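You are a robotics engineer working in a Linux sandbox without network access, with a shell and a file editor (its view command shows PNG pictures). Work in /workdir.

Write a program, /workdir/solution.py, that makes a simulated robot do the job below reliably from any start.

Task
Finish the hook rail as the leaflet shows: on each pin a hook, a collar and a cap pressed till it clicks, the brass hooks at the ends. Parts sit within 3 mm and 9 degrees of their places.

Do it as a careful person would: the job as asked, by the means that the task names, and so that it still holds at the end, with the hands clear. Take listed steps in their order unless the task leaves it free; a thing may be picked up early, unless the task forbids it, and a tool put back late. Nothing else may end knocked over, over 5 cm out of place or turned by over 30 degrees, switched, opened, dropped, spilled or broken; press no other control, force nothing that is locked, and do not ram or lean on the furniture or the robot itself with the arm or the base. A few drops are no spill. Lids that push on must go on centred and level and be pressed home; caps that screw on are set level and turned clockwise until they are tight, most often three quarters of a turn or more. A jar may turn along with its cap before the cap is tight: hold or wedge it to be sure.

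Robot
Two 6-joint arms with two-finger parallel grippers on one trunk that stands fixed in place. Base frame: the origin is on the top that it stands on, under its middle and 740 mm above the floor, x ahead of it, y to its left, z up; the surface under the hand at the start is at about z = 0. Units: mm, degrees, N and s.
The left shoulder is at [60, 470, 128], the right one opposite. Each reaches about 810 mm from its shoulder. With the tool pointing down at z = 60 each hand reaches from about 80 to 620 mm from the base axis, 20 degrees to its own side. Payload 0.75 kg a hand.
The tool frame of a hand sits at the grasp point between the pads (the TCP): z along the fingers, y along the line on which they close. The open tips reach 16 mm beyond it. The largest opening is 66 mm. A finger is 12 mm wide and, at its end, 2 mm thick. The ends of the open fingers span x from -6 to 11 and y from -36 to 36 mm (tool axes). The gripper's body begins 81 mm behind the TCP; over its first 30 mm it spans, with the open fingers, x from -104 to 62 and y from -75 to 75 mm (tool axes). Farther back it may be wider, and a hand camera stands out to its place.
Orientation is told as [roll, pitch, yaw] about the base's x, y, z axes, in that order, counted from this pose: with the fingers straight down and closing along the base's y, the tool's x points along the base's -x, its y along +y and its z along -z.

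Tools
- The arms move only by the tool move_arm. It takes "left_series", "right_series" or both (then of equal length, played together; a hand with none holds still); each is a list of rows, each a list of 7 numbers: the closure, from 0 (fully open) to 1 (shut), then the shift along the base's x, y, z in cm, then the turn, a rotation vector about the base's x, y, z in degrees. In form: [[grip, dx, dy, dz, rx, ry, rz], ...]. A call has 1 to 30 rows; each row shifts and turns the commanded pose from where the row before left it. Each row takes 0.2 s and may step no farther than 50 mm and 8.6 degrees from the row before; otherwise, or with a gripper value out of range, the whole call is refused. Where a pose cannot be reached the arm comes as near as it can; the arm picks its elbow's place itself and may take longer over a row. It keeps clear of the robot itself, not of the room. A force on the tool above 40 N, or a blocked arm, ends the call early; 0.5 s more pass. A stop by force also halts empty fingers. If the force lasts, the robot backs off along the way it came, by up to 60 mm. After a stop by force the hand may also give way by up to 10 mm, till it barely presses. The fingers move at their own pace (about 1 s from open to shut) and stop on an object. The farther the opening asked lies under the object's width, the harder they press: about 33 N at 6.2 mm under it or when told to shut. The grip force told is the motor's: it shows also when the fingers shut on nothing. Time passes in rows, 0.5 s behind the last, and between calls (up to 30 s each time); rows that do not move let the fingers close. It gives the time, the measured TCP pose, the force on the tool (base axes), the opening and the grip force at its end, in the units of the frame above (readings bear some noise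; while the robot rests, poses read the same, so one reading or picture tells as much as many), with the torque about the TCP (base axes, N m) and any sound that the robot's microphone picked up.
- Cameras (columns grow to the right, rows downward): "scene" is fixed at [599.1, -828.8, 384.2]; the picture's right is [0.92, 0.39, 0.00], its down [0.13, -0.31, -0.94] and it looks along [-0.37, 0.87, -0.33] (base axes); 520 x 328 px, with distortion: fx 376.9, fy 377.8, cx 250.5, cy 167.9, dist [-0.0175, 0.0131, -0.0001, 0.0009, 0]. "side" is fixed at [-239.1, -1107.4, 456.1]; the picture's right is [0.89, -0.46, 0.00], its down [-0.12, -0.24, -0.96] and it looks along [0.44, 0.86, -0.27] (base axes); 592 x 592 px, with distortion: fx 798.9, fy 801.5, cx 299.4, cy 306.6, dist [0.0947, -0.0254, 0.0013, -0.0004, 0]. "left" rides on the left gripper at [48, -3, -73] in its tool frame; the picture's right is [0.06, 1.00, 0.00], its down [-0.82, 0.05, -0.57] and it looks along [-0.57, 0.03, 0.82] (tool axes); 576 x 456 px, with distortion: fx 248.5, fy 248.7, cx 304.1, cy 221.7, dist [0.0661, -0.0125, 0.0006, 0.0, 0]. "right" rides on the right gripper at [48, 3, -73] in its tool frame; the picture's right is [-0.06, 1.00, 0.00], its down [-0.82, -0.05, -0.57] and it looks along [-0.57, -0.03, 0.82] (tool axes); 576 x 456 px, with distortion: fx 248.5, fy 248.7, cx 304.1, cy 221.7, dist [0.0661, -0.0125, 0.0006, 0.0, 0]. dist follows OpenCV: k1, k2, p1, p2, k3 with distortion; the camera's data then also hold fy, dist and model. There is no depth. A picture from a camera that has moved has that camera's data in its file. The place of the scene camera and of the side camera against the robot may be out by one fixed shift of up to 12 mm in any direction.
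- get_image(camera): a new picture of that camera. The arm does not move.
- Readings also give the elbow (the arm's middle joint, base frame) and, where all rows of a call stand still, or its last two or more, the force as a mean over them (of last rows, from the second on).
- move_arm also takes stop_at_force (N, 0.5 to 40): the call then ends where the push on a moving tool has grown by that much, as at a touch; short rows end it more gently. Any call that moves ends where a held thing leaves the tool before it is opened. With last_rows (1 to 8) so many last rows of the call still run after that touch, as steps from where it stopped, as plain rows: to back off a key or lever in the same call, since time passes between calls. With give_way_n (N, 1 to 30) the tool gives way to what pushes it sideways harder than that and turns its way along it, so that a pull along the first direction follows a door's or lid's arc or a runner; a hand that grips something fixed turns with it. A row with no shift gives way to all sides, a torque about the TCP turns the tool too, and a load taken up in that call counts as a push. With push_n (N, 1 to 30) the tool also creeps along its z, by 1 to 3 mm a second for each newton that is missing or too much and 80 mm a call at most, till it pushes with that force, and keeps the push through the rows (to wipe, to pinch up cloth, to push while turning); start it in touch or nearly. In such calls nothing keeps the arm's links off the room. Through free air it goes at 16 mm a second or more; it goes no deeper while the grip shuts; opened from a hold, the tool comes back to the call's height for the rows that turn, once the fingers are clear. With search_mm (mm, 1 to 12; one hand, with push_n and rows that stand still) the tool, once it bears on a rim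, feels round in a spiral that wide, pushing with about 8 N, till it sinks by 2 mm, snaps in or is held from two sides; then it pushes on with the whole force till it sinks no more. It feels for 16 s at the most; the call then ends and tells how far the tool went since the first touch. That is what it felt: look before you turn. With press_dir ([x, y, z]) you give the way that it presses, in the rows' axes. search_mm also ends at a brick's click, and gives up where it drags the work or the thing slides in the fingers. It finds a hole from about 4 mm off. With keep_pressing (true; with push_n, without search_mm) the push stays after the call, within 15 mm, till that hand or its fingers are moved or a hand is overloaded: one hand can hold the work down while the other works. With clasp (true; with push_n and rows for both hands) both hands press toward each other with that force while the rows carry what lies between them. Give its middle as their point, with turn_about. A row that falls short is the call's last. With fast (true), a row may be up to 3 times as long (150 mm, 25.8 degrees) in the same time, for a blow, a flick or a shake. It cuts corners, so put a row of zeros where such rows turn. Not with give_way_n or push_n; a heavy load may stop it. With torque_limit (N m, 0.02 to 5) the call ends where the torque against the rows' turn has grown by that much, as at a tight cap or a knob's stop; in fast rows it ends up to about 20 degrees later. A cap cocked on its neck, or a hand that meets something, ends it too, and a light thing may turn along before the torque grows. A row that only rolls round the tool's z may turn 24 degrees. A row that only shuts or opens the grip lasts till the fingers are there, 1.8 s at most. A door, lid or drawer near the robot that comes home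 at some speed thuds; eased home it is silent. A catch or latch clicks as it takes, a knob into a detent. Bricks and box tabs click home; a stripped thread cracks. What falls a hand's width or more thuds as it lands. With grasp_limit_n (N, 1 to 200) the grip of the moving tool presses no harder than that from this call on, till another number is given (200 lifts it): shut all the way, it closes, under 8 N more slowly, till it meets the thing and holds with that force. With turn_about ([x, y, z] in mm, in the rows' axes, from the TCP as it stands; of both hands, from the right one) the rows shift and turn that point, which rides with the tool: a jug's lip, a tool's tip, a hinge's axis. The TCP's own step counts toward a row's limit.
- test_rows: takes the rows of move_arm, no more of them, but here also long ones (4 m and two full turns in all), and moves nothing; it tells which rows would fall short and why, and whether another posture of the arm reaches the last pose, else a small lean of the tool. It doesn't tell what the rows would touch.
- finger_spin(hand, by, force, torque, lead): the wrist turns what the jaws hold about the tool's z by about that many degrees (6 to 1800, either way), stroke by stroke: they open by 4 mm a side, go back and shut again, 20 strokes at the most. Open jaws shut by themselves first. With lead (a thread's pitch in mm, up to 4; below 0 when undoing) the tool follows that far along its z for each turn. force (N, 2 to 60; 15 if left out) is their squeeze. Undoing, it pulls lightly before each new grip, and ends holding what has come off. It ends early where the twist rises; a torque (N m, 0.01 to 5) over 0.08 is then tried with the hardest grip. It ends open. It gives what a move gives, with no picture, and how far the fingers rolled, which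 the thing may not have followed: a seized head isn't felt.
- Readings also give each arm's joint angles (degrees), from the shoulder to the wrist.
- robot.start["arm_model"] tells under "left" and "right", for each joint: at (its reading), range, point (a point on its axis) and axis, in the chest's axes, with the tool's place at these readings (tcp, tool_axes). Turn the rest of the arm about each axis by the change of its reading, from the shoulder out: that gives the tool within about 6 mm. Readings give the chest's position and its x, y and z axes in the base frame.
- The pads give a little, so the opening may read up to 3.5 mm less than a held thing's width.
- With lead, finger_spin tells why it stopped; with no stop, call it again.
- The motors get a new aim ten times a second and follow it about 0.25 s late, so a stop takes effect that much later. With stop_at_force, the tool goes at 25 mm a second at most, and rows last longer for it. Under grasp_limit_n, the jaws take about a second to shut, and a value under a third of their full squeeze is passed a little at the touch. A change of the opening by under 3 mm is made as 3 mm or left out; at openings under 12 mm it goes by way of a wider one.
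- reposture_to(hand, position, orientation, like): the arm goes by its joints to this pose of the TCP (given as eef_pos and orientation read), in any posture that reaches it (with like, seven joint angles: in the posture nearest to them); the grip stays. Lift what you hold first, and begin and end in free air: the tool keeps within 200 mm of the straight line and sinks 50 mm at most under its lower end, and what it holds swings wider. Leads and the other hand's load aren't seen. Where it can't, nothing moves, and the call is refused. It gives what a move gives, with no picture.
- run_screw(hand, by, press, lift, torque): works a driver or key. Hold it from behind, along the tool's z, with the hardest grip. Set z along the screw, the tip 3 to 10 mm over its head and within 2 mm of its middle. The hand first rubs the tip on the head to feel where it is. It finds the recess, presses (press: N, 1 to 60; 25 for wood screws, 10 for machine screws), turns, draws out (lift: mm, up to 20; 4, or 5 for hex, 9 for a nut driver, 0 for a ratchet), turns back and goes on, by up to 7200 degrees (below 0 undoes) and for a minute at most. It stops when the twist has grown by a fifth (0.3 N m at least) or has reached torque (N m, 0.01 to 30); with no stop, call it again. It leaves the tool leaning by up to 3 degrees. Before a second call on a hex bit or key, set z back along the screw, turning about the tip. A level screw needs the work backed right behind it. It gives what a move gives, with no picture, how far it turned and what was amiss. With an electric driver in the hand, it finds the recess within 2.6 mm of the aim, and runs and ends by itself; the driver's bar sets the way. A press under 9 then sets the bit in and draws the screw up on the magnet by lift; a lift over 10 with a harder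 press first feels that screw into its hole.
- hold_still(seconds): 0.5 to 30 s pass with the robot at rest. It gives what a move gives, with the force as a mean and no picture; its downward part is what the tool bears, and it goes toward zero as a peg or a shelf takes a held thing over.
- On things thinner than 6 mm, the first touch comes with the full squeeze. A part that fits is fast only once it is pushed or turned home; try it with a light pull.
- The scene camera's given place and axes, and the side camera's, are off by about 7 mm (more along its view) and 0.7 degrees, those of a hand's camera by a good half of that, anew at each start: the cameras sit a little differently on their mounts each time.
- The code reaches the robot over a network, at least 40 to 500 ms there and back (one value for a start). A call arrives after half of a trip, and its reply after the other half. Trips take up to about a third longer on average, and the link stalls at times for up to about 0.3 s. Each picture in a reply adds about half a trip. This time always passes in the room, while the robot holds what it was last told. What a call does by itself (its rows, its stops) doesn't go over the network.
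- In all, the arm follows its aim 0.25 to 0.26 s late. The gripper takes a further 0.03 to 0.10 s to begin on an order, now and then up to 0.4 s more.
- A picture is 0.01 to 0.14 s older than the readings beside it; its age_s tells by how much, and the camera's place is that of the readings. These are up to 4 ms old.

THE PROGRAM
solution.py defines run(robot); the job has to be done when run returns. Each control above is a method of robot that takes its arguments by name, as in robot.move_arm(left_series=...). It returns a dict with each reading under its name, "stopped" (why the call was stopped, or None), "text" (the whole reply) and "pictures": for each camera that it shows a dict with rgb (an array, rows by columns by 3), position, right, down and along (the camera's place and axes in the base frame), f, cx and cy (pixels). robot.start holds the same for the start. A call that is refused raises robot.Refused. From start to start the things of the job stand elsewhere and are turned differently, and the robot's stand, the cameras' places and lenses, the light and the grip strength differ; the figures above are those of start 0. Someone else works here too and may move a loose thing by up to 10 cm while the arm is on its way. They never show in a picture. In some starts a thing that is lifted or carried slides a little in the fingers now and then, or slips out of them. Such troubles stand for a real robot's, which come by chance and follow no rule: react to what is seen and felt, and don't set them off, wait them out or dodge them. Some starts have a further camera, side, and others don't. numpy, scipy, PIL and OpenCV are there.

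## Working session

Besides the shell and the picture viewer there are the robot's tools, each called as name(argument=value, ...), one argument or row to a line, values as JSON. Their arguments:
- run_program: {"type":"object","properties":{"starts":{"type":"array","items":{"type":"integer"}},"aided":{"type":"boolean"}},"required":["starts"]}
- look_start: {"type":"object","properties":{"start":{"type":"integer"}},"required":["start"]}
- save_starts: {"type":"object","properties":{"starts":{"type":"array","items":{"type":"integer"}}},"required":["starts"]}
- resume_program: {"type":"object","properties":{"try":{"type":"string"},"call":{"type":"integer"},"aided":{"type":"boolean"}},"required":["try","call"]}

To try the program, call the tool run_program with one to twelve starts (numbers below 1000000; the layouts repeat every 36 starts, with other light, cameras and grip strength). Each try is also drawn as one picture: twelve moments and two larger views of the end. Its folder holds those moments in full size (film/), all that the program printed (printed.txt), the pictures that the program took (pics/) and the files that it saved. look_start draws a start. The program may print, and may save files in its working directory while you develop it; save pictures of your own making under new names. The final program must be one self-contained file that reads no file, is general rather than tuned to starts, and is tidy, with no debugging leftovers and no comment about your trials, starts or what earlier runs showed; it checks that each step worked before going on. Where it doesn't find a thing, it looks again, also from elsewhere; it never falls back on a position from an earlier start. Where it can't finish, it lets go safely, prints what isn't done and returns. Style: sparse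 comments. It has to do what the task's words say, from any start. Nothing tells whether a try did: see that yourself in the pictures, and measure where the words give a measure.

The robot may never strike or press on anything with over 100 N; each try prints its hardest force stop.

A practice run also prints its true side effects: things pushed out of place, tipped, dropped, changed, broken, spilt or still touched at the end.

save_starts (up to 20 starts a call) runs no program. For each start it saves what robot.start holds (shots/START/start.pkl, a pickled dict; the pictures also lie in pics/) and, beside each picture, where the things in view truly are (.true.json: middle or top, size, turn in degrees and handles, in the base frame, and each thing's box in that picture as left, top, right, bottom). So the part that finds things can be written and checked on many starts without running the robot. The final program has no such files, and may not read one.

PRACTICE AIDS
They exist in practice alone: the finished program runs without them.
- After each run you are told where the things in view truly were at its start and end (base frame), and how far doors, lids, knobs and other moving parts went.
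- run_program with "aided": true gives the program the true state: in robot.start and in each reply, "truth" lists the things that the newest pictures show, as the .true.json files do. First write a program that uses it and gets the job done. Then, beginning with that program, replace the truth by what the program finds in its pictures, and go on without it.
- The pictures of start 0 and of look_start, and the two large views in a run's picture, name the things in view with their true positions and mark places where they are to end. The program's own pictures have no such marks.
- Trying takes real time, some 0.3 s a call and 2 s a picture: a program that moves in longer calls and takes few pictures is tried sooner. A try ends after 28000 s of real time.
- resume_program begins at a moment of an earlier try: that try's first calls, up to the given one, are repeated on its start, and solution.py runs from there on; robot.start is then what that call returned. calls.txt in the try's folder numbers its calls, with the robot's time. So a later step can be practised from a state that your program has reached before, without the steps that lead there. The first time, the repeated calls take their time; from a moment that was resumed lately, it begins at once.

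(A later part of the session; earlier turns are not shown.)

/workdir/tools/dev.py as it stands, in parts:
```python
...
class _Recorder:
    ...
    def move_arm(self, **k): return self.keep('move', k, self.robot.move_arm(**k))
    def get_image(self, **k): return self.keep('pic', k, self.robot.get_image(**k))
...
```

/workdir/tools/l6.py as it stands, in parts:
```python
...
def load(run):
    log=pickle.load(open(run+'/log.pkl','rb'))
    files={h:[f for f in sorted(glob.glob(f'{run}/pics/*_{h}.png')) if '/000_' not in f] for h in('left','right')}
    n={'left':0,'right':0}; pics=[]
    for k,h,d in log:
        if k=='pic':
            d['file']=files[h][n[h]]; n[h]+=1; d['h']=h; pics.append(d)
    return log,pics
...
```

run_program(
  starts=[1000,1001,1002,1003,1004,1005,1006,1007,1008,1009,1010,1011],
)

```text
start 1000: the program ran to its end; ended at 1273 s after 551 calls; force stops 0; side effects: none; picture: runs/021_start1000/film.png
truly, at the start (base frame, mm): tall brass hook middle [309.0, 310.0, 47.0], turned -90.0 degrees; metal collar middle [456.0, -283.0, 23.0], turned 66.0 degrees; short steel hook middle [406.0, 359.0, 38.0], turned 8.0 degrees; metal collar middle [523.0, -343.0, 5.0], turned -18.0 degrees; short steel hook middle [406.0, 252.0, 38.0], turned 109.0 degrees; metal collar middle [444.0, -434.0, 23.0], turned -178.0 degrees; short steel hook middle [444.0, 209.0, 38.0], turned -127.0 degrees; metal collar middle [381.0, -267.0, 23.0], turned 104.0 degrees; tall brass hook middle [309.0, 240.0, 47.0], turned -90.0 degrees; metal collar middle [385.0, -409.0, 23.0], turned -169.0 degrees; cream dome cap middle [300.0, -271.0, 26.0], turned 110.0 degrees; cream dome cap middle [318.0, -402.0, 26.0], turned 9.0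 degrees; cream dome cap middle [356.0, -456.0, 26.0], turned 159.0 degrees; cream dome cap middle [281.0, -356.0, 26.0], turned 166.0 degrees; cream dome cap middle [280.0, -390.0, 26.0], turned -90.0 degrees; pinned red rail middle [365.0, -40.0, 36.0], turned -90.0 degrees
truly, at the end (base frame, mm): tall brass hook middle [361.0, -202.0, 64.0], turned -90.0 degrees; metal collar middle [377.0, -121.0, 42.0], turned 78.0 degrees; short steel hook middle [361.0, -121.0, 55.0], turned -90.0 degrees; metal collar middle [377.0, -41.0, 42.0], turned 156.0 degrees; short steel hook middle [360.0, -41.0, 55.0], turned -90.0 degrees; metal collar middle [377.0, 120.0, 42.0], turned 86.0 degrees; short steel hook middle [362.0, 39.0, 55.0], turned -90.0 degrees; metal collar middle [377.0, -202.0, 42.0], turned 168.0 degrees; tall brass hook middle [362.0, 120.0, 64.0], turned -90.0 degrees; metal collar middle [378.0, 39.0, 42.0], turned 112.0 degrees; cream dome cap middle [377.0, -202.0, 55.0], turned -83.0 degrees; cream dome cap middle [378.0, 40.0, 55.0], turned -87.0 degrees; cream dome cap middle [378.0, 120.0, 55.0], turned 80.0 degrees; cream dome cap middle [377.0, -121.0, 55.0], turned -140.0 degrees; cream dome cap middle [378.0, -41.0, 55.0], turned -75.0 degrees; green cloth middle [342.0, -662.0, 19.0], its own corners [[440.0, -743.0, 1.0], [351.0, -603.0, 4.0], [385.0, -571.0, 18.0], [210.0, -764.0, 1.0]], 31% lying open
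The hook rail is finished.

start 1001: the program ran to its end; ended at 1174 s after 562 calls; force stops 0; side effects: none; picture: runs/021_start1001/film.png
truly, at the start (base frame, mm): tall brass hook middle [309.0, 310.0, 47.0], turned -90.0 degrees; metal collar middle [461.0, -268.0, 23.0], turned 22.0 degrees; short steel hook middle [495.0, 394.0, 38.0], turned -24.0 degrees; metal collar middle [497.0, -362.0, 23.0], turned -155.0 degrees; short steel hook middle [490.0, 302.0, 38.0], turned -12.0 degrees; metal collar middle [475.0, -402.0, 23.0], turned -118.0 degrees; short steel hook middle [423.0, 182.0, 38.0], turned -143.0 degrees; metal collar middle [417.0, -263.0, 23.0], turned 105.0 degrees; tall brass hook middle [309.0, 240.0, 47.0], turned -90.0 degrees; metal collar middle [404.0, -359.0, 23.0], turned -77.0 degrees; cream dome cap middle [331.0, -322.0, 26.0], turned -87.0 degrees; cream dome cap middle [335.0, -360.0, 26.0], turned -90.0 degrees; cream dome cap middle [326.0, -390.0, 26.0], turned -72.0 degrees; cream dome cap middle [263.0, -228.0, 26.0], turned -165.0 degrees; cream dome cap middle [288.0, -372.0, 26.0], turned 39.0 degrees; pinned red rail middle [365.0, -40.0, 36.0], turned -90.0 degrees
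truly, at the end (base frame, mm): tall brass hook middle [361.0, -202.0, 64.0], turned -90.0 degrees; metal collar middle [378.0, -121.0, 42.0], turned 38.0 degrees; short steel hook middle [362.0, -122.0, 55.0], turned -90.0 degrees; metal collar middle [379.0, 121.0, 42.0], turned -68.0 degrees; short steel hook middle [362.0, -41.0, 55.0], turned -89.0 degrees; metal collar middle [379.0, 39.0, 42.0], turned 24.0 degrees; short steel hook middle [364.0, 39.0, 55.0], turned -88.0 degrees; metal collar middle [378.0, -202.0, 42.0], turned 111.0 degrees; tall brass hook middle [364.0, 120.0, 64.0], turned -89.0 degrees; metal collar middle [378.0, -41.0, 42.0], turned -37.0 degrees; cream dome cap middle [378.0, -121.0, 55.0], turned -41.0 degrees; cream dome cap middle [378.0, -41.0, 55.0], turned -2.0 degrees; cream dome cap middle [379.0, 120.0, 55.0], turned -154.0 degrees; cream dome cap middle [377.0, -202.0, 55.0], turned 4.0 degrees; cream dome cap middle [379.0, 40.0, 55.0], turned -70.0 degrees; green cloth middle [343.0, -662.0, 19.0], its own corners [[441.0, -743.0, 1.0], [351.0, -603.0, 4.0], [385.0, -571.0, 18.0], [211.0, -764.0, 1.0]], 31% lying open
Setback with the collar for pin 4: the part is not where it was
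The hook rail is finished.

start 1002: the program ran to its end; ended at 1486 s after 595 calls; force stops 0; side effects: none; picture: runs/021_start1002/film.png
truly, at the start (base frame, mm): tall brass hook middle [309.0, 410.0, 47.0], turned -90.0 degrees; metal collar middle [496.0, -202.0, 23.0], turned -90.0 degrees; short steel hook middle [361.0, 545.0, 6.0], turned 107.0 degrees; metal collar middle [510.0, -248.0, 23.0], turned -77.0 degrees; short steel hook middle [408.0, 366.0, 38.0], turned 70.0 degrees; metal collar middle [475.0, -354.0, 23.0], turned 19.0 degrees; short steel hook middle [534.0, 291.0, 20.0], turned -154.0 degrees; metal collar middle [388.0, -243.0, 23.0], turned 138.0 degrees; tall brass hook middle [309.0, 340.0, 47.0], turned -90.0 degrees; metal collar middle [432.0, -346.0, 23.0], turned 160.0 degrees; cream dome cap middle [342.0, -179.0, 26.0], turned -61.0 degrees; cream dome cap middle [371.0, -281.0, 26.0], turned -161.0 degrees; cream dome cap middle [328.0, -423.0, 7.0], turned 134.0 degrees; cream dome cap middle [278.0, -194.0, 26.0], turned -43.0 degrees; cream dome cap middle [298.0, -292.0, 26.0], turned 77.0 degrees; pinned red rail middle [365.0, 60.0, 36.0], turned -90.0 degrees
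truly, at the end (base frame, mm): tall brass hook middle [362.0, -101.0, 64.0], turned -90.0 degrees; metal collar middle [377.0, -22.0, 42.0], turned -67.0 degrees; short steel hook middle [361.0, -22.0, 55.0], turned -90.0 degrees; metal collar middle [377.0, 59.0, 42.0], turned -155.0 degrees; short steel hook middle [361.0, 59.0, 55.0], turned -89.0 degrees; metal collar middle [377.0, 220.0, 42.0], turned -78.0 degrees; short steel hook middle [362.0, 140.0, 55.0], turned -90.0 degrees; metal collar middle [378.0, -102.0, 42.0], turned 124.0 degrees; tall brass hook middle [361.0, 220.0, 64.0], turned -90.0 degrees; metal collar middle [377.0, 140.0, 42.0], turned 71.0 degrees; cream dome cap middle [378.0, -102.0, 55.0], turned 73.0 degrees; cream dome cap middle [377.0, 59.0, 55.0], turned 90.0 degrees; cream dome cap middle [377.0, 220.0, 55.0], turned -56.0 degrees; cream dome cap middle [377.0, -21.0, 55.0], turned -48.0 degrees; cream dome cap middle [377.0, 140.0, 55.0], turned -32.0 degrees; green cloth middle [342.0, -562.0, 19.0], its own corners [[440.0, -643.0, 1.0], [351.0, -503.0, 4.0], [386.0, -459.0, 7.0], [210.0, -664.0, 1.0]], 31% lying open
The hook rail is finished.

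start 1003: the program ran to its end; ended at 1233 s after 558 calls; force stops 0; side effects: none; picture: runs/021_start1003/film.png
truly, at the start (base frame, mm): tall brass hook middle [309.0, 410.0, 47.0], turned -90.0 degrees; metal collar middle [457.0, -229.0, 23.0], turned -21.0 degrees; short steel hook middle [393.0, 425.0, 38.0], turned 22.0 degrees; metal collar middle [478.0, -291.0, 23.0], turned 88.0 degrees; short steel hook middle [479.0, 390.0, 38.0], turned -85.0 degrees; metal collar middle [491.0, -337.0, 23.0], turned 150.0 degrees; short steel hook middle [463.0, 281.0, 38.0], turned 83.0 degrees; metal collar middle [383.0, -240.0, 23.0], turned -10.0 degrees; tall brass hook middle [309.0, 340.0, 47.0], turned -90.0 degrees; metal collar middle [434.0, -267.0, 23.0], turned -28.0 degrees; cream dome cap middle [316.0, -172.0, 26.0], turned 141.0 degrees; cream dome cap middle [317.0, -270.0, 26.0], turned 112.0 degrees; cream dome cap middle [304.0, -388.0, 8.0], turned 14.0 degrees; cream dome cap middle [219.0, -199.0, 26.0], turned -55.0 degrees; cream dome cap middle [280.0, -290.0, 26.0], turned -90.0 degrees; pinned red rail middle [365.0, 60.0, 36.0], turned -90.0 degrees
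truly, at the end (base frame, mm): tall brass hook middle [362.0, -101.0, 64.0], turned -90.0 degrees; metal collar middle [378.0, -20.0, 42.0], turned -2.0 degrees; short steel hook middle [361.0, -21.0, 55.0], turned -90.0 degrees; metal collar middle [378.0, 141.0, 42.0], turned -9.0 degrees; short steel hook middle [362.0, 61.0, 55.0], turned -90.0 degrees; metal collar middle [379.0, 221.0, 42.0], turned 51.0 degrees; short steel hook middle [363.0, 141.0, 55.0], turned -91.0 degrees; metal collar middle [378.0, -100.0, 42.0], turned -12.0 degrees; tall brass hook middle [363.0, 221.0, 64.0], turned -90.0 degrees; metal collar middle [378.0, 60.0, 42.0], turned -136.0 degrees; cream dome cap middle [377.0, -101.0, 55.0], turned -83.0 degrees; cream dome cap middle [378.0, 60.0, 55.0], turned 12.0 degrees; cream dome cap middle [379.0, 221.0, 55.0], turned -67.0 degrees; cream dome cap middle [378.0, -20.0, 55.0], turned -70.0 degrees; cream dome cap middle [379.0, 141.0, 55.0], turned 156.0 degrees; green cloth middle [343.0, -562.0, 19.0], its own corners [[441.0, -643.0, 1.0], [351.0, -503.0, 4.0], [385.0, -471.0, 18.0], [211.0, -664.0, 1.0]], 31% lying open
Setback with the collar for pin 5: the part is not where it was
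The hook rail is finished.

start 1004: the program ran to its end; ended at 1400 s after 549 calls; force stops 0; side effects: none; picture: runs/021_start1004/film.png
truly, at the start (base frame, mm): tall brass hook middle [309.0, 410.0, 47.0], turned -90.0 degrees; metal collar middle [482.0, -188.0, 23.0], turned -123.0 degrees; short steel hook middle [395.0, 410.0, 38.0], turned -83.0 degrees; metal collar middle [504.0, -262.0, 23.0], turned 125.0 degrees; short steel hook middle [500.0, 343.0, 38.0], turned 160.0 degrees; metal collar middle [523.0, -326.0, 7.0], turned -84.0 degrees; short steel hook middle [467.0, 294.0, 38.0], turned -70.0 degrees; metal collar middle [428.0, -288.0, 23.0], turned 71.0 degrees; tall brass hook middle [309.0, 340.0, 47.0], turned -90.0 degrees; metal collar middle [431.0, -340.0, 23.0], turned 48.0 degrees; cream dome cap middle [384.0, -167.0, 26.0], turned -72.0 degrees; cream dome cap middle [336.0, -293.0, 26.0], turned -87.0 degrees; cream dome cap middle [366.0, -363.0, 26.0], turned -106.0 degrees; cream dome cap middle [276.0, -271.0, 26.0], turned -26.0 degrees; cream dome cap middle [290.0, -318.0, 26.0], turned -147.0 degrees; pinned red rail middle [365.0, 60.0, 36.0], turned -90.0 degrees
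truly, at the end (base frame, mm): tall brass hook middle [363.0, -101.0, 64.0], turned -90.0 degrees; metal collar middle [378.0, -100.0, 42.0], turned -114.0 degrees; short steel hook middle [363.0, -20.0, 55.0], turned -90.0 degrees; metal collar middle [378.0, -20.0, 42.0], turned 144.0 degrees; short steel hook middle [361.0, 61.0, 55.0], turned -90.0 degrees; metal collar middle [377.0, 141.0, 42.0], turned 83.0 degrees; short steel hook middle [361.0, 140.0, 55.0], turned -90.0 degrees; metal collar middle [377.0, 61.0, 42.0], turned -24.0 degrees; tall brass hook middle [361.0, 221.0, 64.0], turned -90.0 degrees; metal collar middle [377.0, 221.0, 42.0], turned -38.0 degrees; cream dome cap middle [378.0, -101.0, 55.0], turned 20.0 degrees; cream dome cap middle [378.0, 60.0, 55.0], turned 158.0 degrees; cream dome cap middle [377.0, 221.0, 55.0], turned 157.0 degrees; cream dome cap middle [378.0, -20.0, 55.0], turned -21.0 degrees; cream dome cap middle [377.0, 141.0, 55.0], turned 109.0 degrees; green cloth middle [343.0, -562.0, 19.0], its own corners [[441.0, -643.0, 1.0], [351.0, -503.0, 4.0], [385.0, -471.0, 18.0], [211.0, -664.0, 1.0]], 31% lying open
The hook rail is finished.

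start 1005: the program ran to its end; ended at 1305 s after 534 calls; force stops 0; side effects: none; picture: runs/021_start1005/film.png
truly, at the start (base frame, mm): tall brass hook middle [309.0, 310.0, 47.0], turned -90.0 degrees; metal collar middle [498.0, -279.0, 23.0], turned -74.0 degrees; short steel hook middle [400.0, 375.0, 38.0], turned -89.0 degrees; metal collar middle [520.0, -360.0, 7.0], turned -96.0 degrees; short steel hook middle [442.0, 313.0, 38.0], turned -61.0 degrees; metal collar middle [455.0, -390.0, 23.0], turned -81.0 degrees; short steel hook middle [498.0, 255.0, 38.0], turned -92.0 degrees; metal collar middle [407.0, -270.0, 23.0], turned 132.0 degrees; tall brass hook middle [309.0, 240.0, 47.0], turned -90.0 degrees; metal collar middle [422.0, -414.0, 23.0], turned -159.0 degrees; cream dome cap middle [347.0, -272.0, 26.0], turned -164.0 degrees; cream dome cap middle [321.0, -356.0, 26.0], turned 178.0 degrees; cream dome cap middle [307.0, -424.0, 26.0], turned -12.0 degrees; cream dome cap middle [290.0, -373.0, 26.0], turned -48.0 degrees; cream dome cap middle [265.0, -474.0, 26.0], turned -119.0 degrees; pinned red rail middle [365.0, -40.0, 36.0], turned -90.0 degrees
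truly, at the end (base frame, mm): tall brass hook middle [362.0, -200.0, 64.0], turned -90.0 degrees; metal collar middle [377.0, -120.0, 42.0], turned -70.0 degrees; short steel hook middle [361.0, -120.0, 55.0], turned -90.0 degrees; metal collar middle [378.0, -40.0, 42.0], turned 68.0 degrees; short steel hook middle [362.0, -39.0, 55.0], turned -90.0 degrees; metal collar middle [378.0, 41.0, 42.0], turned -139.0 degrees; short steel hook middle [363.0, 41.0, 55.0], turned -90.0 degrees; metal collar middle [377.0, -200.0, 42.0], turned 135.0 degrees; tall brass hook middle [363.0, 122.0, 64.0], turned -90.0 degrees; metal collar middle [379.0, 122.0, 42.0], turned 113.0 degrees; cream dome cap middle [377.0, -200.0, 55.0], turned -46.0 degrees; cream dome cap middle [378.0, -120.0, 55.0], turned -173.0 degrees; cream dome cap middle [378.0, 41.0, 55.0], turned -92.0 degrees; cream dome cap middle [378.0, -39.0, 55.0], turned -39.0 degrees; cream dome cap middle [379.0, 122.0, 55.0], turned 173.0 degrees; green cloth middle [343.0, -662.0, 19.0], its own corners [[441.0, -743.0, 1.0], [351.0, -603.0, 4.0], [385.0, -571.0, 18.0], [211.0, -764.0, 1.0]], 31% lying open
The hook rail is finished.

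start 1006: the program ran to its end; ended at 1304 s after 586 calls; force stops 0; side effects: none; picture: runs/021_start1006/film.png
truly, at the start (base frame, mm): tall brass hook middle [309.0, 410.0, 47.0], turned -90.0 degrees; metal collar middle [450.0, -182.0, 23.0], turned 88.0 degrees; short steel hook middle [483.0, 453.0, 38.0], turned 146.0 degrees; metal collar middle [465.0, -260.0, 23.0], turned -90.0 degrees; short steel hook middle [392.0, 362.0, 38.0], turned -137.0 degrees; metal collar middle [478.0, -297.0, 23.0], turned -60.0 degrees; short steel hook middle [480.0, 308.0, 38.0], turned 78.0 degrees; metal collar middle [398.0, -209.0, 23.0], turned 50.0 degrees; tall brass hook middle [309.0, 340.0, 47.0], turned -90.0 degrees; metal collar middle [401.0, -312.0, 23.0], turned -117.0 degrees; cream dome cap middle [350.0, -226.0, 26.0], turned -145.0 degrees; cream dome cap middle [366.0, -274.0, 26.0], turned -165.0 degrees; cream dome cap middle [309.0, -296.0, 26.0], turned 46.0 degrees; cream dome cap middle [213.0, -180.0, 26.0], turned -168.0 degrees; cream dome cap middle [277.0, -347.0, 26.0], turned -1.0 degrees; pinned red rail middle [365.0, 60.0, 36.0], turned -90.0 degrees
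truly, at the end (base frame, mm): tall brass hook middle [360.0, 221.0, 64.0], turned -90.0 degrees; metal collar middle [378.0, -102.0, 42.0], turned 124.0 degrees; short steel hook middle [363.0, -21.0, 55.0], turned -90.0 degrees; metal collar middle [377.0, 60.0, 42.0], turned 166.0 degrees; short steel hook middle [361.0, 60.0, 55.0], turned -90.0 degrees; metal collar middle [377.0, 140.0, 42.0], turned -168.0 degrees; short steel hook middle [361.0, 140.0, 55.0], turned -90.0 degrees; tall brass hook middle [362.0, -102.0, 64.0], turned -89.0 degrees; metal collar middle [377.0, 221.0, 42.0], turned 157.0 degrees; cream dome cap middle [378.0, -101.0, 55.0], turned 26.0 degrees; cream dome cap middle [378.0, 60.0, 55.0], turned 92.0 degrees; cream dome cap middle [377.0, 140.0, 55.0], turned -54.0 degrees; cream dome cap middle [378.0, -21.0, 55.0], turned -177.0 degrees; cream dome cap middle [377.0, 221.0, 55.0], turned -103.0 degrees; green cloth middle [343.0, -562.0, 19.0], its own corners [[441.0, -643.0, 1.0], [351.0, -503.0, 4.0], [385.0, -471.0, 18.0], [211.0, -664.0, 1.0]], 31% lying open; pinned red rail middle [365.0, 59.0, 36.0], turned -90.0 degrees
The hook rail is finished.

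start 1007: the program ran to its end; ended at 1531 s after 613 calls; force stops 0; side effects: none; picture: runs/021_start1007/film.png
truly, at the start (base frame, mm): tall brass hook middle [309.0, 410.0, 47.0], turned -90.0 degrees; metal collar middle [504.0, -218.0, 23.0], turned 35.0 degrees; short steel hook middle [383.0, 526.0, 6.0], turned -53.0 degrees; metal collar middle [508.0, -272.0, 23.0], turned 99.0 degrees; short steel hook middle [508.0, 356.0, 38.0], turned -9.0 degrees; short steel hook middle [420.0, 328.0, 38.0], turned 141.0 degrees; metal collar middle [436.0, -247.0, 23.0], turned 6.0 degrees; tall brass hook middle [309.0, 340.0, 47.0], turned -90.0 degrees; metal collar middle [448.0, -359.0, 23.0], turned 176.0 degrees; cream dome cap middle [379.0, -233.0, 26.0], turned 74.0 degrees; cream dome cap middle [388.0, -278.0, 26.0], turned 89.0 degrees; cream dome cap middle [416.0, -307.0, 26.0], turned -12.0 degrees; cream dome cap middle [264.0, -199.0, 26.0], turned -60.0 degrees; cream dome cap middle [288.0, -367.0, 26.0], turned 32.0 degrees; pinned red rail middle [365.0, 60.0, 36.0], turned -90.0 degrees; rail work board middle [355.0, 60.0, 15.0], turned -90.0 degrees
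truly, at the end (base frame, mm): tall brass hook middle [364.0, -101.0, 64.0], turned -91.0 degrees; metal collar middle [379.0, -21.0, 42.0], turned 51.0 degrees; short steel hook middle [363.0, -21.0, 55.0], turned -90.0 degrees; metal collar middle [378.0, 60.0, 42.0], turned -5.0 degrees; short steel hook middle [364.0, 60.0, 55.0], turned -89.0 degrees; metal collar middle [377.0, 221.0, 42.0], turned -112.0 degrees; short steel hook middle [363.0, 140.0, 55.0], turned -88.0 degrees; metal collar middle [379.0, -101.0, 42.0], turned 38.0 degrees; tall brass hook middle [361.0, 221.0, 64.0], turned -90.0 degrees; metal collar middle [378.0, 140.0, 42.0], turned 84.0 degrees; cream dome cap middle [379.0, -101.0, 55.0], turned -115.0 degrees; cream dome cap middle [378.0, 60.0, 55.0], turned -24.0 degrees; cream dome cap middle [378.0, 141.0, 55.0], turned -113.0 degrees; cream dome cap middle [378.0, -20.0, 55.0], turned -63.0 degrees; cream dome cap middle [377.0, 221.0, 55.0], turned -62.0 degrees; green cloth middle [342.0, -562.0, 19.0], its own corners [[440.0, -643.0, 1.0], [351.0, -503.0, 4.0], [385.0, -471.0, 18.0], [210.0, -664.0, 1.0]], 31% lying open
Setback with the steel hook for pin 2: there is no room to grasp a steel hook
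Setback with the steel hook for pin 2: stopped in row 28 (right hand): the held thing left the tool; the commanded pose is now the measured one
The hook rail is finished.

start 1008: the program ran to its end; ended at 1275 s after 584 calls; force stops 0; side effects: none; picture: runs/021_start1008/film.png
truly, at the start (base frame, mm): tall brass hook middle [309.0, 360.0, 47.0], turned -90.0 degrees; metal collar middle [509.0, -216.0, 23.0], turned 174.0 degrees; short steel hook middle [421.0, 445.0, 38.0], turned -147.0 degrees; metal collar middle [509.0, -302.0, 23.0], turned -18.0 degrees; short steel hook middle [385.0, 345.0, 38.0], turned 57.0 degrees; metal collar middle [429.0, -406.0, 23.0], turned -114.0 degrees; short steel hook middle [424.0, 284.0, 38.0], turned 150.0 degrees; metal collar middle [390.0, -244.0, 23.0], turned -166.0 degrees; tall brass hook middle [309.0, 290.0, 47.0], turned -90.0 degrees; metal collar middle [410.0, -340.0, 23.0], turned -90.0 degrees; cream dome cap middle [308.0, -174.0, 26.0], turned 98.0 degrees; cream dome cap middle [331.0, -280.0, 26.0], turned -81.0 degrees; cream dome cap middle [361.0, -398.0, 26.0], turned -16.0 degrees; cream dome cap middle [275.0, -259.0, 26.0], turned 14.0 degrees; cream dome cap middle [290.0, -397.0, 26.0], turned 171.0 degrees; pinned red rail middle [365.0, 10.0, 36.0], turned -90.0 degrees
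truly, at the end (base frame, mm): tall brass hook middle [362.0, -151.0, 64.0], turned -91.0 degrees; metal collar middle [378.0, -71.0, 42.0], turned -157.0 degrees; short steel hook middle [362.0, -71.0, 55.0], turned -91.0 degrees; metal collar middle [378.0, 10.0, 42.0], turned -95.0 degrees; short steel hook middle [361.0, 9.0, 55.0], turned -91.0 degrees; metal collar middle [379.0, 170.0, 42.0], turned 177.0 degrees; short steel hook middle [363.0, 90.0, 55.0], turned -90.0 degrees; metal collar middle [378.0, -152.0, 42.0], turned -158.0 degrees; tall brass hook middle [363.0, 171.0, 64.0], turned -90.0 degrees; metal collar middle [378.0, 90.0, 42.0], turned -176.0 degrees; cream dome cap middle [378.0, -152.0, 55.0], turned -113.0 degrees; cream dome cap middle [378.0, -71.0, 55.0], turned -66.0 degrees; cream dome cap middle [379.0, 90.0, 55.0], turned -103.0 degrees; cream dome cap middle [378.0, 9.0, 55.0], turned -105.0 degrees; cream dome cap middle [379.0, 170.0, 55.0], turned 85.0 degrees; green cloth middle [343.0, -612.0, 19.0], its own corners [[441.0, -693.0, 1.0], [351.0, -553.0, 4.0], [385.0, -521.0, 18.0], [211.0, -714.0, 1.0]], 31% lying open
The hook rail is finished.

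start 1009: the program ran to its end; ended at 1461 s after 580 calls; force stops 0; side effects: none; picture: runs/021_start1009/film.png
truly, at the start (base frame, mm): tall brass hook middle [309.0, 410.0, 47.0], turned -90.0 degrees; metal collar middle [465.0, -200.0, 23.0], turned -90.0 degrees; short steel hook middle [379.0, 417.0, 38.0], turned 131.0 degrees; metal collar middle [509.0, -255.0, 23.0], turned -42.0 degrees; short steel hook middle [447.0, 399.0, 38.0], turned -99.0 degrees; metal collar middle [466.0, -376.0, 23.0], turned 13.0 degrees; short steel hook middle [425.0, 334.0, 38.0], turned -100.0 degrees; metal collar middle [427.0, -237.0, 23.0], turned -69.0 degrees; tall brass hook middle [309.0, 340.0, 47.0], turned -90.0 degrees; metal collar middle [405.0, -331.0, 23.0], turned 92.0 degrees; cream dome cap middle [371.0, -187.0, 26.0], turned -78.0 degrees; cream dome cap middle [335.0, -260.0, 26.0], turned -90.0 degrees; cream dome cap middle [365.0, -322.0, 26.0], turned 146.0 degrees; cream dome cap middle [255.0, -164.0, 26.0], turned -126.0 degrees; cream dome cap middle [280.0, -290.0, 26.0], turned -90.0 degrees; pinned red rail middle [365.0, 60.0, 36.0], turned -90.0 degrees
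truly, at the end (base frame, mm): tall brass hook middle [362.0, -101.0, 64.0], turned -90.0 degrees; metal collar middle [378.0, -101.0, 42.0], turned -68.0 degrees; short steel hook middle [362.0, -22.0, 55.0], turned -90.0 degrees; metal collar middle [378.0, 59.0, 42.0], turned -115.0 degrees; short steel hook middle [362.0, 60.0, 55.0], turned -90.0 degrees; metal collar middle [377.0, 220.0, 42.0], turned -52.0 degrees; short steel hook middle [362.0, 139.0, 55.0], turned -89.0 degrees; tall brass hook middle [361.0, 220.0, 64.0], turned -90.0 degrees; metal collar middle [377.0, 140.0, 42.0], turned -21.0 degrees; cream dome cap middle [378.0, -101.0, 55.0], turned 90.0 degrees; cream dome cap middle [378.0, 60.0, 55.0], turned 152.0 degrees; cream dome cap middle [377.0, 221.0, 55.0], turned 44.0 degrees; cream dome cap middle [378.0, -21.0, 55.0], turned -126.0 degrees; cream dome cap middle [377.0, 140.0, 55.0], turned 167.0 degrees; green cloth middle [342.0, -562.0, 19.0], its own corners [[440.0, -643.0, 1.0], [351.0, -503.0, 4.0], [385.0, -471.0, 18.0], [210.0, -664.0, 1.0]], 31% lying open; pinned red rail middle [365.0, 59.0, 36.0], turned -90.0 degrees
The hook rail is finished.

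start 1010: the program ran to its end; ended at 1367 s after 538 calls; force stops 0; side effects: none; picture: runs/021_start1010/film.png
truly, at the start (base frame, mm): tall brass hook middle [309.0, 410.0, 47.0], turned -90.0 degrees; metal collar middle [454.0, -221.0, 23.0], turned -63.0 degrees; short steel hook middle [403.0, 541.0, 6.0], turned 140.0 degrees; metal collar middle [505.0, -278.0, 23.0], turned 28.0 degrees; short steel hook middle [387.0, 371.0, 38.0], turned -1.0 degrees; metal collar middle [465.0, -320.0, 23.0], turned -90.0 degrees; short steel hook middle [483.0, 310.0, 38.0], turned 30.0 degrees; metal collar middle [399.0, -242.0, 23.0], turned -44.0 degrees; tall brass hook middle [309.0, 340.0, 47.0], turned -90.0 degrees; metal collar middle [410.0, -322.0, 23.0], turned 119.0 degrees; cream dome cap middle [365.0, -223.0, 26.0], turned 16.0 degrees; cream dome cap middle [312.0, -244.0, 26.0], turned -28.0 degrees; cream dome cap middle [311.0, -332.0, 26.0], turned -57.0 degrees; cream dome cap middle [231.0, -173.0, 26.0], turned 68.0 degrees; cream dome cap middle [280.0, -290.0, 26.0], turned -90.0 degrees; pinned red rail middle [365.0, 60.0, 36.0], turned -90.0 degrees
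truly, at the end (base frame, mm): tall brass hook middle [362.0, -101.0, 64.0], turned -89.0 degrees; metal collar middle [378.0, -21.0, 42.0], turned -60.0 degrees; short steel hook middle [362.0, -21.0, 55.0], turned -90.0 degrees; metal collar middle [378.0, 59.0, 42.0], turned -61.0 degrees; short steel hook middle [362.0, 60.0, 55.0], turned -90.0 degrees; metal collar middle [377.0, 220.0, 42.0], turned -179.0 degrees; short steel hook middle [363.0, 140.0, 55.0], turned -89.0 degrees; metal collar middle [378.0, -101.0, 42.0], turned -38.0 degrees; tall brass hook middle [361.0, 220.0, 64.0], turned -89.0 degrees; metal collar middle [378.0, 140.0, 42.0], turned 24.0 degrees; cream dome cap middle [378.0, -101.0, 55.0], turned -175.0 degrees; cream dome cap middle [378.0, 60.0, 55.0], turned -131.0 degrees; cream dome cap middle [377.0, 221.0, 55.0], turned -159.0 degrees; cream dome cap middle [378.0, -21.0, 55.0], turned 141.0 degrees; cream dome cap middle [377.0, 140.0, 55.0], turned 165.0 degrees; green cloth middle [342.0, -562.0, 19.0], its own corners [[440.0, -643.0, 1.0], [351.0, -503.0, 4.0], [385.0, -471.0, 18.0], [210.0, -664.0, 1.0]], 31% lying open
The hook rail is finished.

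start 1011: the program ran to its end; ended at 1499 s after 606 calls; force stops 0; side effects: none; picture: runs/021_start1011/film.png
truly, at the start (base frame, mm): tall brass hook middle [309.0, 410.0, 47.0], turned -90.0 degrees; metal collar middle [535.0, -224.0, 5.0], turned 105.0 degrees; short steel hook middle [401.0, 495.0, 38.0], turned 14.0 degrees; metal collar middle [465.0, -260.0, 23.0], turned -90.0 degrees; short steel hook middle [532.0, 450.0, 12.0], turned -171.0 degrees; metal collar middle [524.0, -272.0, 7.0], turned 80.0 degrees; short steel hook middle [483.0, 284.0, 38.0], turned -177.0 degrees; metal collar middle [425.0, -186.0, 23.0], turned -91.0 degrees; tall brass hook middle [309.0, 340.0, 47.0], turned -90.0 degrees; metal collar middle [388.0, -286.0, 23.0], turned -177.0 degrees; cream dome cap middle [369.0, -227.0, 26.0], turned -148.0 degrees; cream dome cap middle [325.0, -257.0, 26.0], turned 33.0 degrees; cream dome cap middle [307.0, -330.0, 26.0], turned -82.0 degrees; cream dome cap middle [279.0, -116.0, 26.0], turned -47.0 degrees; cream dome cap middle [280.0, -290.0, 26.0], turned -90.0 degrees; pinned red rail middle [365.0, 60.0, 36.0], turned -90.0 degrees
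truly, at the end (base frame, mm): tall brass hook middle [362.0, -100.0, 64.0], turned -90.0 degrees; metal collar middle [377.0, 61.0, 42.0], turned -6.0 degrees; short steel hook middle [360.0, -20.0, 55.0], turned -90.0 degrees; metal collar middle [377.0, -20.0, 42.0], turned -70.0 degrees; short steel hook middle [361.0, 61.0, 55.0], turned -90.0 degrees; metal collar middle [377.0, 222.0, 42.0], turned -21.0 degrees; short steel hook middle [362.0, 141.0, 55.0], turned -90.0 degrees; metal collar middle [377.0, -100.0, 42.0], turned -85.0 degrees; tall brass hook middle [360.0, 222.0, 64.0], turned -90.0 degrees; metal collar middle [377.0, 141.0, 42.0], turned 70.0 degrees; cream dome cap middle [377.0, -20.0, 55.0], turned -133.0 degrees; cream dome cap middle [377.0, 61.0, 55.0], turned -69.0 degrees; cream dome cap middle [377.0, 222.0, 55.0], turned -177.0 degrees; cream dome cap middle [377.0, -100.0, 55.0], turned 87.0 degrees; cream dome cap middle [377.0, 141.0, 55.0], turned 155.0 degrees; green cloth middle [343.0, -562.0, 19.0], its own corners [[441.0, -643.0, 1.0], [351.0, -503.0, 4.0], [385.0, -471.0, 18.0], [211.0, -664.0, 1.0]], 31% lying open
The hook rail is finished.
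```

```bash
cd /workdir; for s in 1006 1009; do ls runs/021_start$s/ runs/021_start$s/film | tr '\n' ' '; ls runs/021_start$s/pics | grep png | tail -30 | tr '\n' ' '; echo; done; ls runs/021_start1006/pics | tail -3; cat runs/021_start1006/pics/$(ls runs/021_start1006/pics | grep json | tail -1) | head -c 600
```

```text
runs/021_start1006/: calls.txt film film.png pics printed.txt solution.py  runs/021_start1006/film: 00_0s.png 01_41s.png 02_88s.png 03_133s.png 04_216s.png 05_306s.png 06_437s.png 07_608s.png 08_839s.png 09_978s.png 10_1142s.png 11_1304s.png 456_left.png 460_right.png 462_right.png 469_right.png 484_right.png 486_right.png 488_right.png 494_right.png 509_right.png 511_right.png 513_right.png 520_right.png 531_left.png 533_left.png 539_left.png 551_left.png 555_right.png 557_right.png 564_right.png 574_left.png 576_left.png 583_left.png 595_left.png 599_right.png 601_right.png 607_right.png 616_left.png 618_left.png 628_left.png 638_left.png 
runs/021_start1009/: calls.txt film film.png pics printed.txt solution.py  runs/021_start1009/film: 00_0s.png 01_47s.png 02_94s.png 03_150s.png 04_217s.png 05_316s.png 06_522s.png 07_725s.png 08_943s.png 09_1104s.png 10_1298s.png 11_1461s.png 458_left.png 462_right.png 464_right.png 470_right.png 481_right.png 484_right.png 486_right.png 492_right.png 504_right.png 506_right.png 508_right.png 515_right.png 525_left.png 527_left.png 535_left.png 546_left.png 550_right.png 552_right.png 558_right.png 568_left.png 570_left.png 578_left.png 588_left.png 592_right.png 594_right.png 603_right.png 613_left.png 615_left.png 622_left.png 635_left.png 
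628_left.png
638_left.json
638_left.png
{"position": [415.6, 220.7, 170.7], "right": [0.0289, -0.9996, -0.0068], "down": [-0.8293, -0.0278, 0.5582], "along": [-0.5581, -0.0105, -0.8298], "f": 248.5, "cx": 304.1, "cy": 221.7, "fy": 248.7, "dist": [0.0661, -0.0125, 0.0006, 0.0, 0], "model": "radial", "age_s": 0.042}
```

View /workdir/runs/021_start1006/film.png

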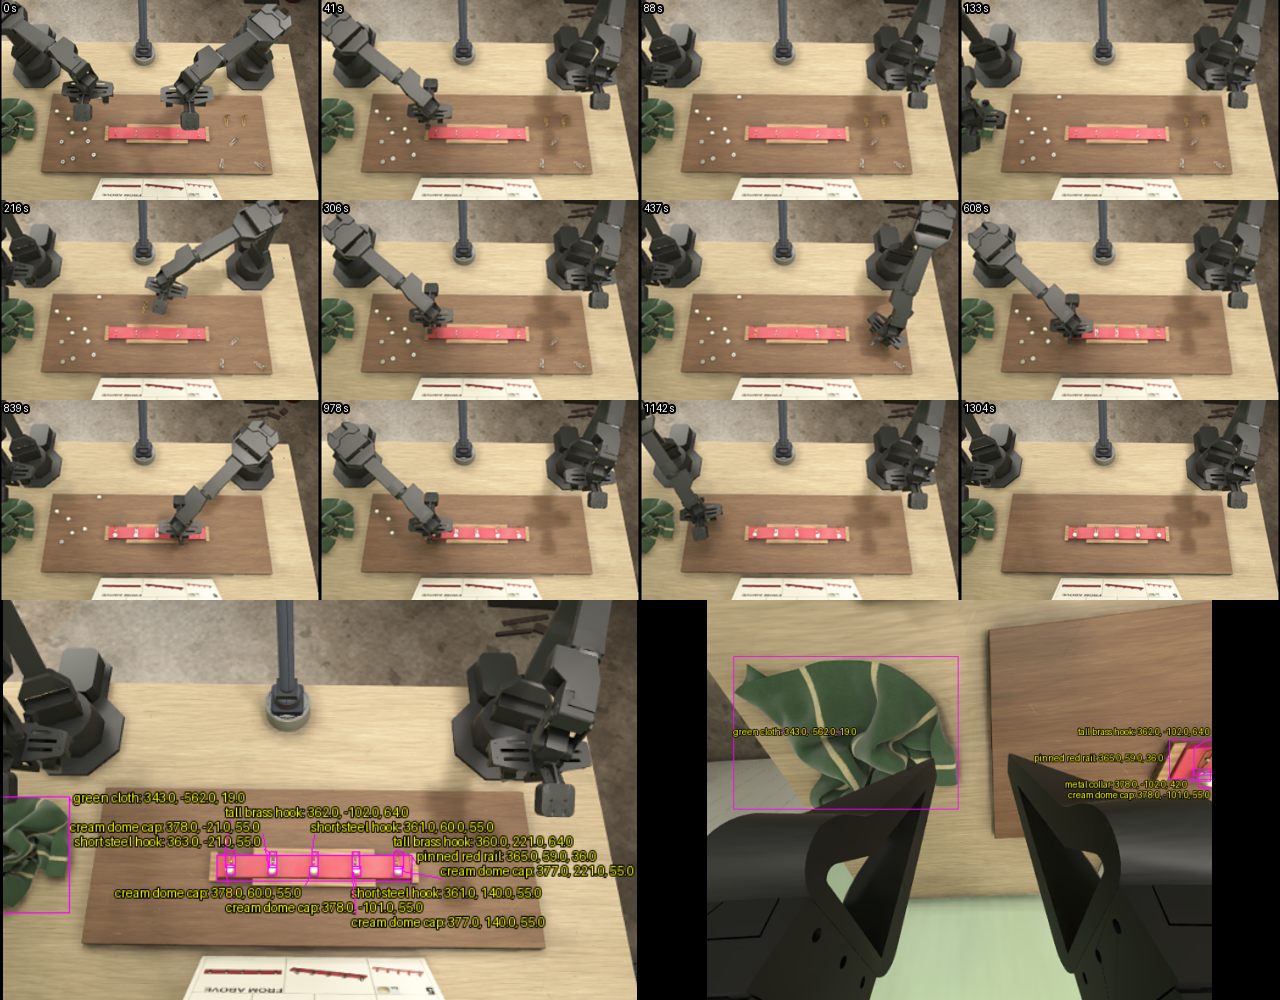

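```bash
cd /workdir; cat > tools/pin.py <<'E'
import sys,glob,json,cv2,numpy as np
rows=[]
for spec in sys.argv[1:]:
    name,y=spec.split(':'); P=np.array([378,float(y),46]); tiles=[]
    for f in sorted(glob.glob(f'/workdir/runs/{name}/pics/*.json'))[-62:]:
        c=json.load(open(f))
        if 'position' not in c: continue
        d=P-c['position']; z=d@c['along']
        if z<30 or np.linalg.norm(d)>230: continue
        u,v=c['cx']+c['f']*(d@c['right'])/z,c['cy']+c['f']*(d@c['down'])/z
        if not(45<u<530 and 45<v<300): continue
        im=cv2.imread(f[:-4]+'png'); t=cv2.resize(im[int(v)-45:int(v)+45,int(u)-45:int(u)+45],None,fx=2.2,fy=2.2,interpolation=cv2.INTER_CUBIC)
        cv2.putText(t,name[9:]+' '+f.split('/')[-1][:-5],(2,12),0,0.42,(0,255,255),1); tiles.append(t)
    tiles=[tiles[k] for k in np.linspace(0,len(tiles)-1,7).astype(int)]
    rows.append(np.hstack(tiles))
cv2.imwrite('/tmp/m.png',np.vstack(rows))
E
python tools/pin.py 021_start1006:-21 021_start1009:-21 && echo ok
```

```text
ok
```

View /tmp/m.png

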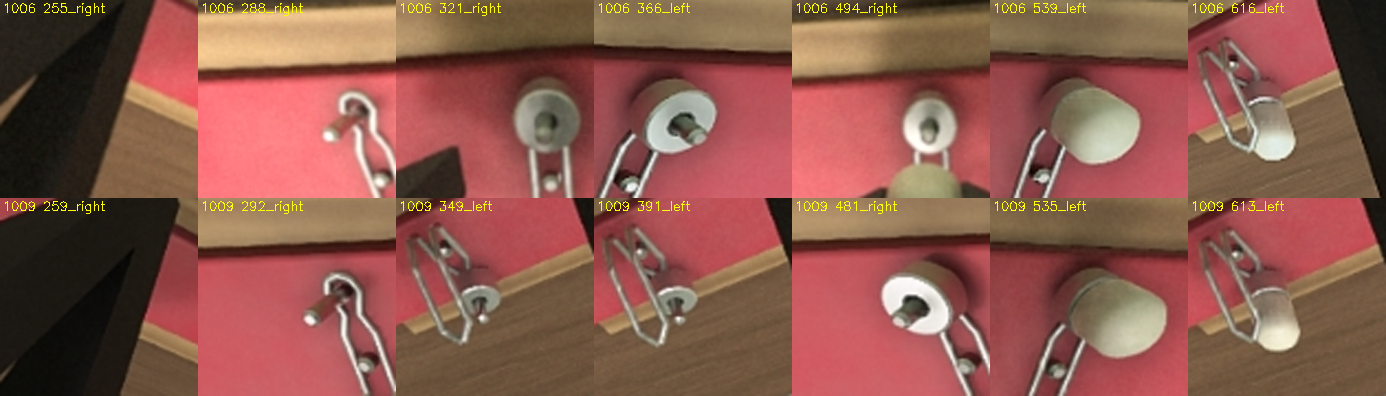

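```bash
cd /workdir; cp solution.py tools/solution_v21.py; python - <<'E'
import pickle
st,LOG=pickle.load(open('/workdir/runs/015_start18/log.pkl','rb'))
c=[[[float(v) for v in row] for row in a['left_series']] for kind,a,r in LOG[212:215]]
calls=c[:2]+[c[2][k:k+3] for k in range(0,24,3)]
open('/workdir/solution.py','w').write(f'''
CALLS={calls!r}
def run(robot):
    for k,rows in enumerate(CALLS):
        r=robot.move_arm(left_series=rows)
        p=robot.get_image(camera="left")
        print(k,r["time_s"],r["left_finger_gap"],r["left_orientation"],r["stopped"],[(t["centre"],t["tilt"]) for t in p["truth"] if "steel" in t["name"] and abs(t["centre"][1])>200])
        if r["stopped"]: break
''')
E
```

```text
(no output)
```

resume_program(
  try="015_start18",
  call=212,
  aided=true,
)

```text
start 18: the program ran to its end; ended at 541 s after 12 calls; force stops 0; side effects: none; picture: runs/022_start18/film.png
truly, at the start (base frame, mm): tall brass hook middle [309.0, 410.0, 47.0], turned -90.0 degrees; metal collar middle [500.0, -235.0, 23.0], turned 88.0 degrees; short steel hook middle [437.0, 537.0, 6.0], turned 139.0 degrees; metal collar middle [503.0, -293.0, 23.0], turned -10.0 degrees; short steel hook middle [486.0, 390.0, 38.0], turned 43.0 degrees; metal collar middle [526.0, -374.0, 7.0], turned 96.0 degrees; short steel hook middle [541.0, 315.0, 20.0], turned -91.0 degrees; metal collar middle [420.0, -207.0, 23.0], turned -123.0 degrees; tall brass hook middle [309.0, 340.0, 47.0], turned -90.0 degrees; metal collar middle [410.0, -362.0, 23.0], turned 19.0 degrees; cream dome cap middle [330.0, -215.0, 26.0], turned 75.0 degrees; cream dome cap middle [336.0, -301.0, 26.0], turned 15.0 degrees; cream dome cap middle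 [361.0, -428.0, 7.0], turned 14.0 degrees; cream dome cap middle [296.0, -185.0, 26.0], turned 54.0 degrees; cream dome cap middle [299.0, -361.0, 26.0], turned -93.0 degrees; pinned red rail middle [365.0, 60.0, 36.0], turned -90.0 degrees
truly, at the end (base frame, mm): tall brass hook middle [361.0, 221.0, 64.0], turned -90.0 degrees; metal collar middle [500.0, -235.0, 23.0], turned 88.0 degrees; metal collar middle [503.0, -293.0, 23.0], turned -10.0 degrees; short steel hook middle [362.0, 59.0, 55.0], turned -91.0 degrees; metal collar middle [526.0, -374.0, 7.0], turned 96.0 degrees; short steel hook middle [361.0, 140.0, 55.0], turned -90.0 degrees; metal collar middle [420.0, -207.0, 23.0], turned -123.0 degrees; tall brass hook middle [362.0, -101.0, 64.0], turned -90.0 degrees; metal collar middle [410.0, -362.0, 23.0], turned 19.0 degrees; cream dome cap middle [330.0, -215.0, 26.0], turned 75.0 degrees; cream dome cap middle [336.0, -301.0, 26.0], turned 15.0 degrees; cream dome cap middle [361.0, -428.0, 7.0], turned 14.0 degrees; cream dome cap middle [296.0, -185.0, 26.0], turned 54.0 degrees; cream dome cap middle [299.0, -361.0, 26.0], turned -93.0 degrees; green cloth middle [343.0, -562.0, 19.0], its own corners [[441.0, -643.0, 1.0], [351.0, -503.0, 4.0], [385.0, -471.0, 18.0], [211.0, -664.0, 1.0]], 31% lying open; pinned red rail middle [364.0, 60.0, 36.0], turned -90.0 degrees
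0 532.6 42.7 [1.7, -48.2, -88.7] None [([437.0, 537.0, 6.0], 90)]
1 534.7 42.7 [1.9, -48.3, -89.0] None [([436.0, 536.0, 26.0], 90)]
2 536.2 42.7 [1.8, -48.1, -89.0] None [([434.0, 539.0, 73.0], 90)]
3 537.6 42.7 [1.7, -47.6, -88.8] None [([401.0, 538.0, 90.0], 90)]
4 539.2 42.7 [-5.1, -46.7, -81.1] None [([331.0, 522.0, 88.0], 89)]
5 541.2 0.0 [-20.3, -38.8, -61.2] stopped in row 3 (left hand): the held thing left the tool; the commanded pose is now the measured one []
```

```bash
cd /workdir; cp tools/solution_v21.py solution.py; python - <<'E'
import glob,cv2,numpy as np
fs=sorted(glob.glob('/workdir/runs/022_start18/pics/*left.png'))[-10:]
T=[cv2.resize(cv2.imread(f)[90:290,190:420],None,fx=1.2,fy=1.2) for f in fs]
T+=[T[0]*0]*(10-len(T))
cv2.imwrite('/tmp/m.png',np.vstack([np.hstack(T[:5]),np.hstack(T[5:])])); print([f[-12:] for f in fs])
E
```

```text
['255_left.png', '257_left.png', '259_left.png', '261_left.png', '263_left.png', '265_left.png']
```

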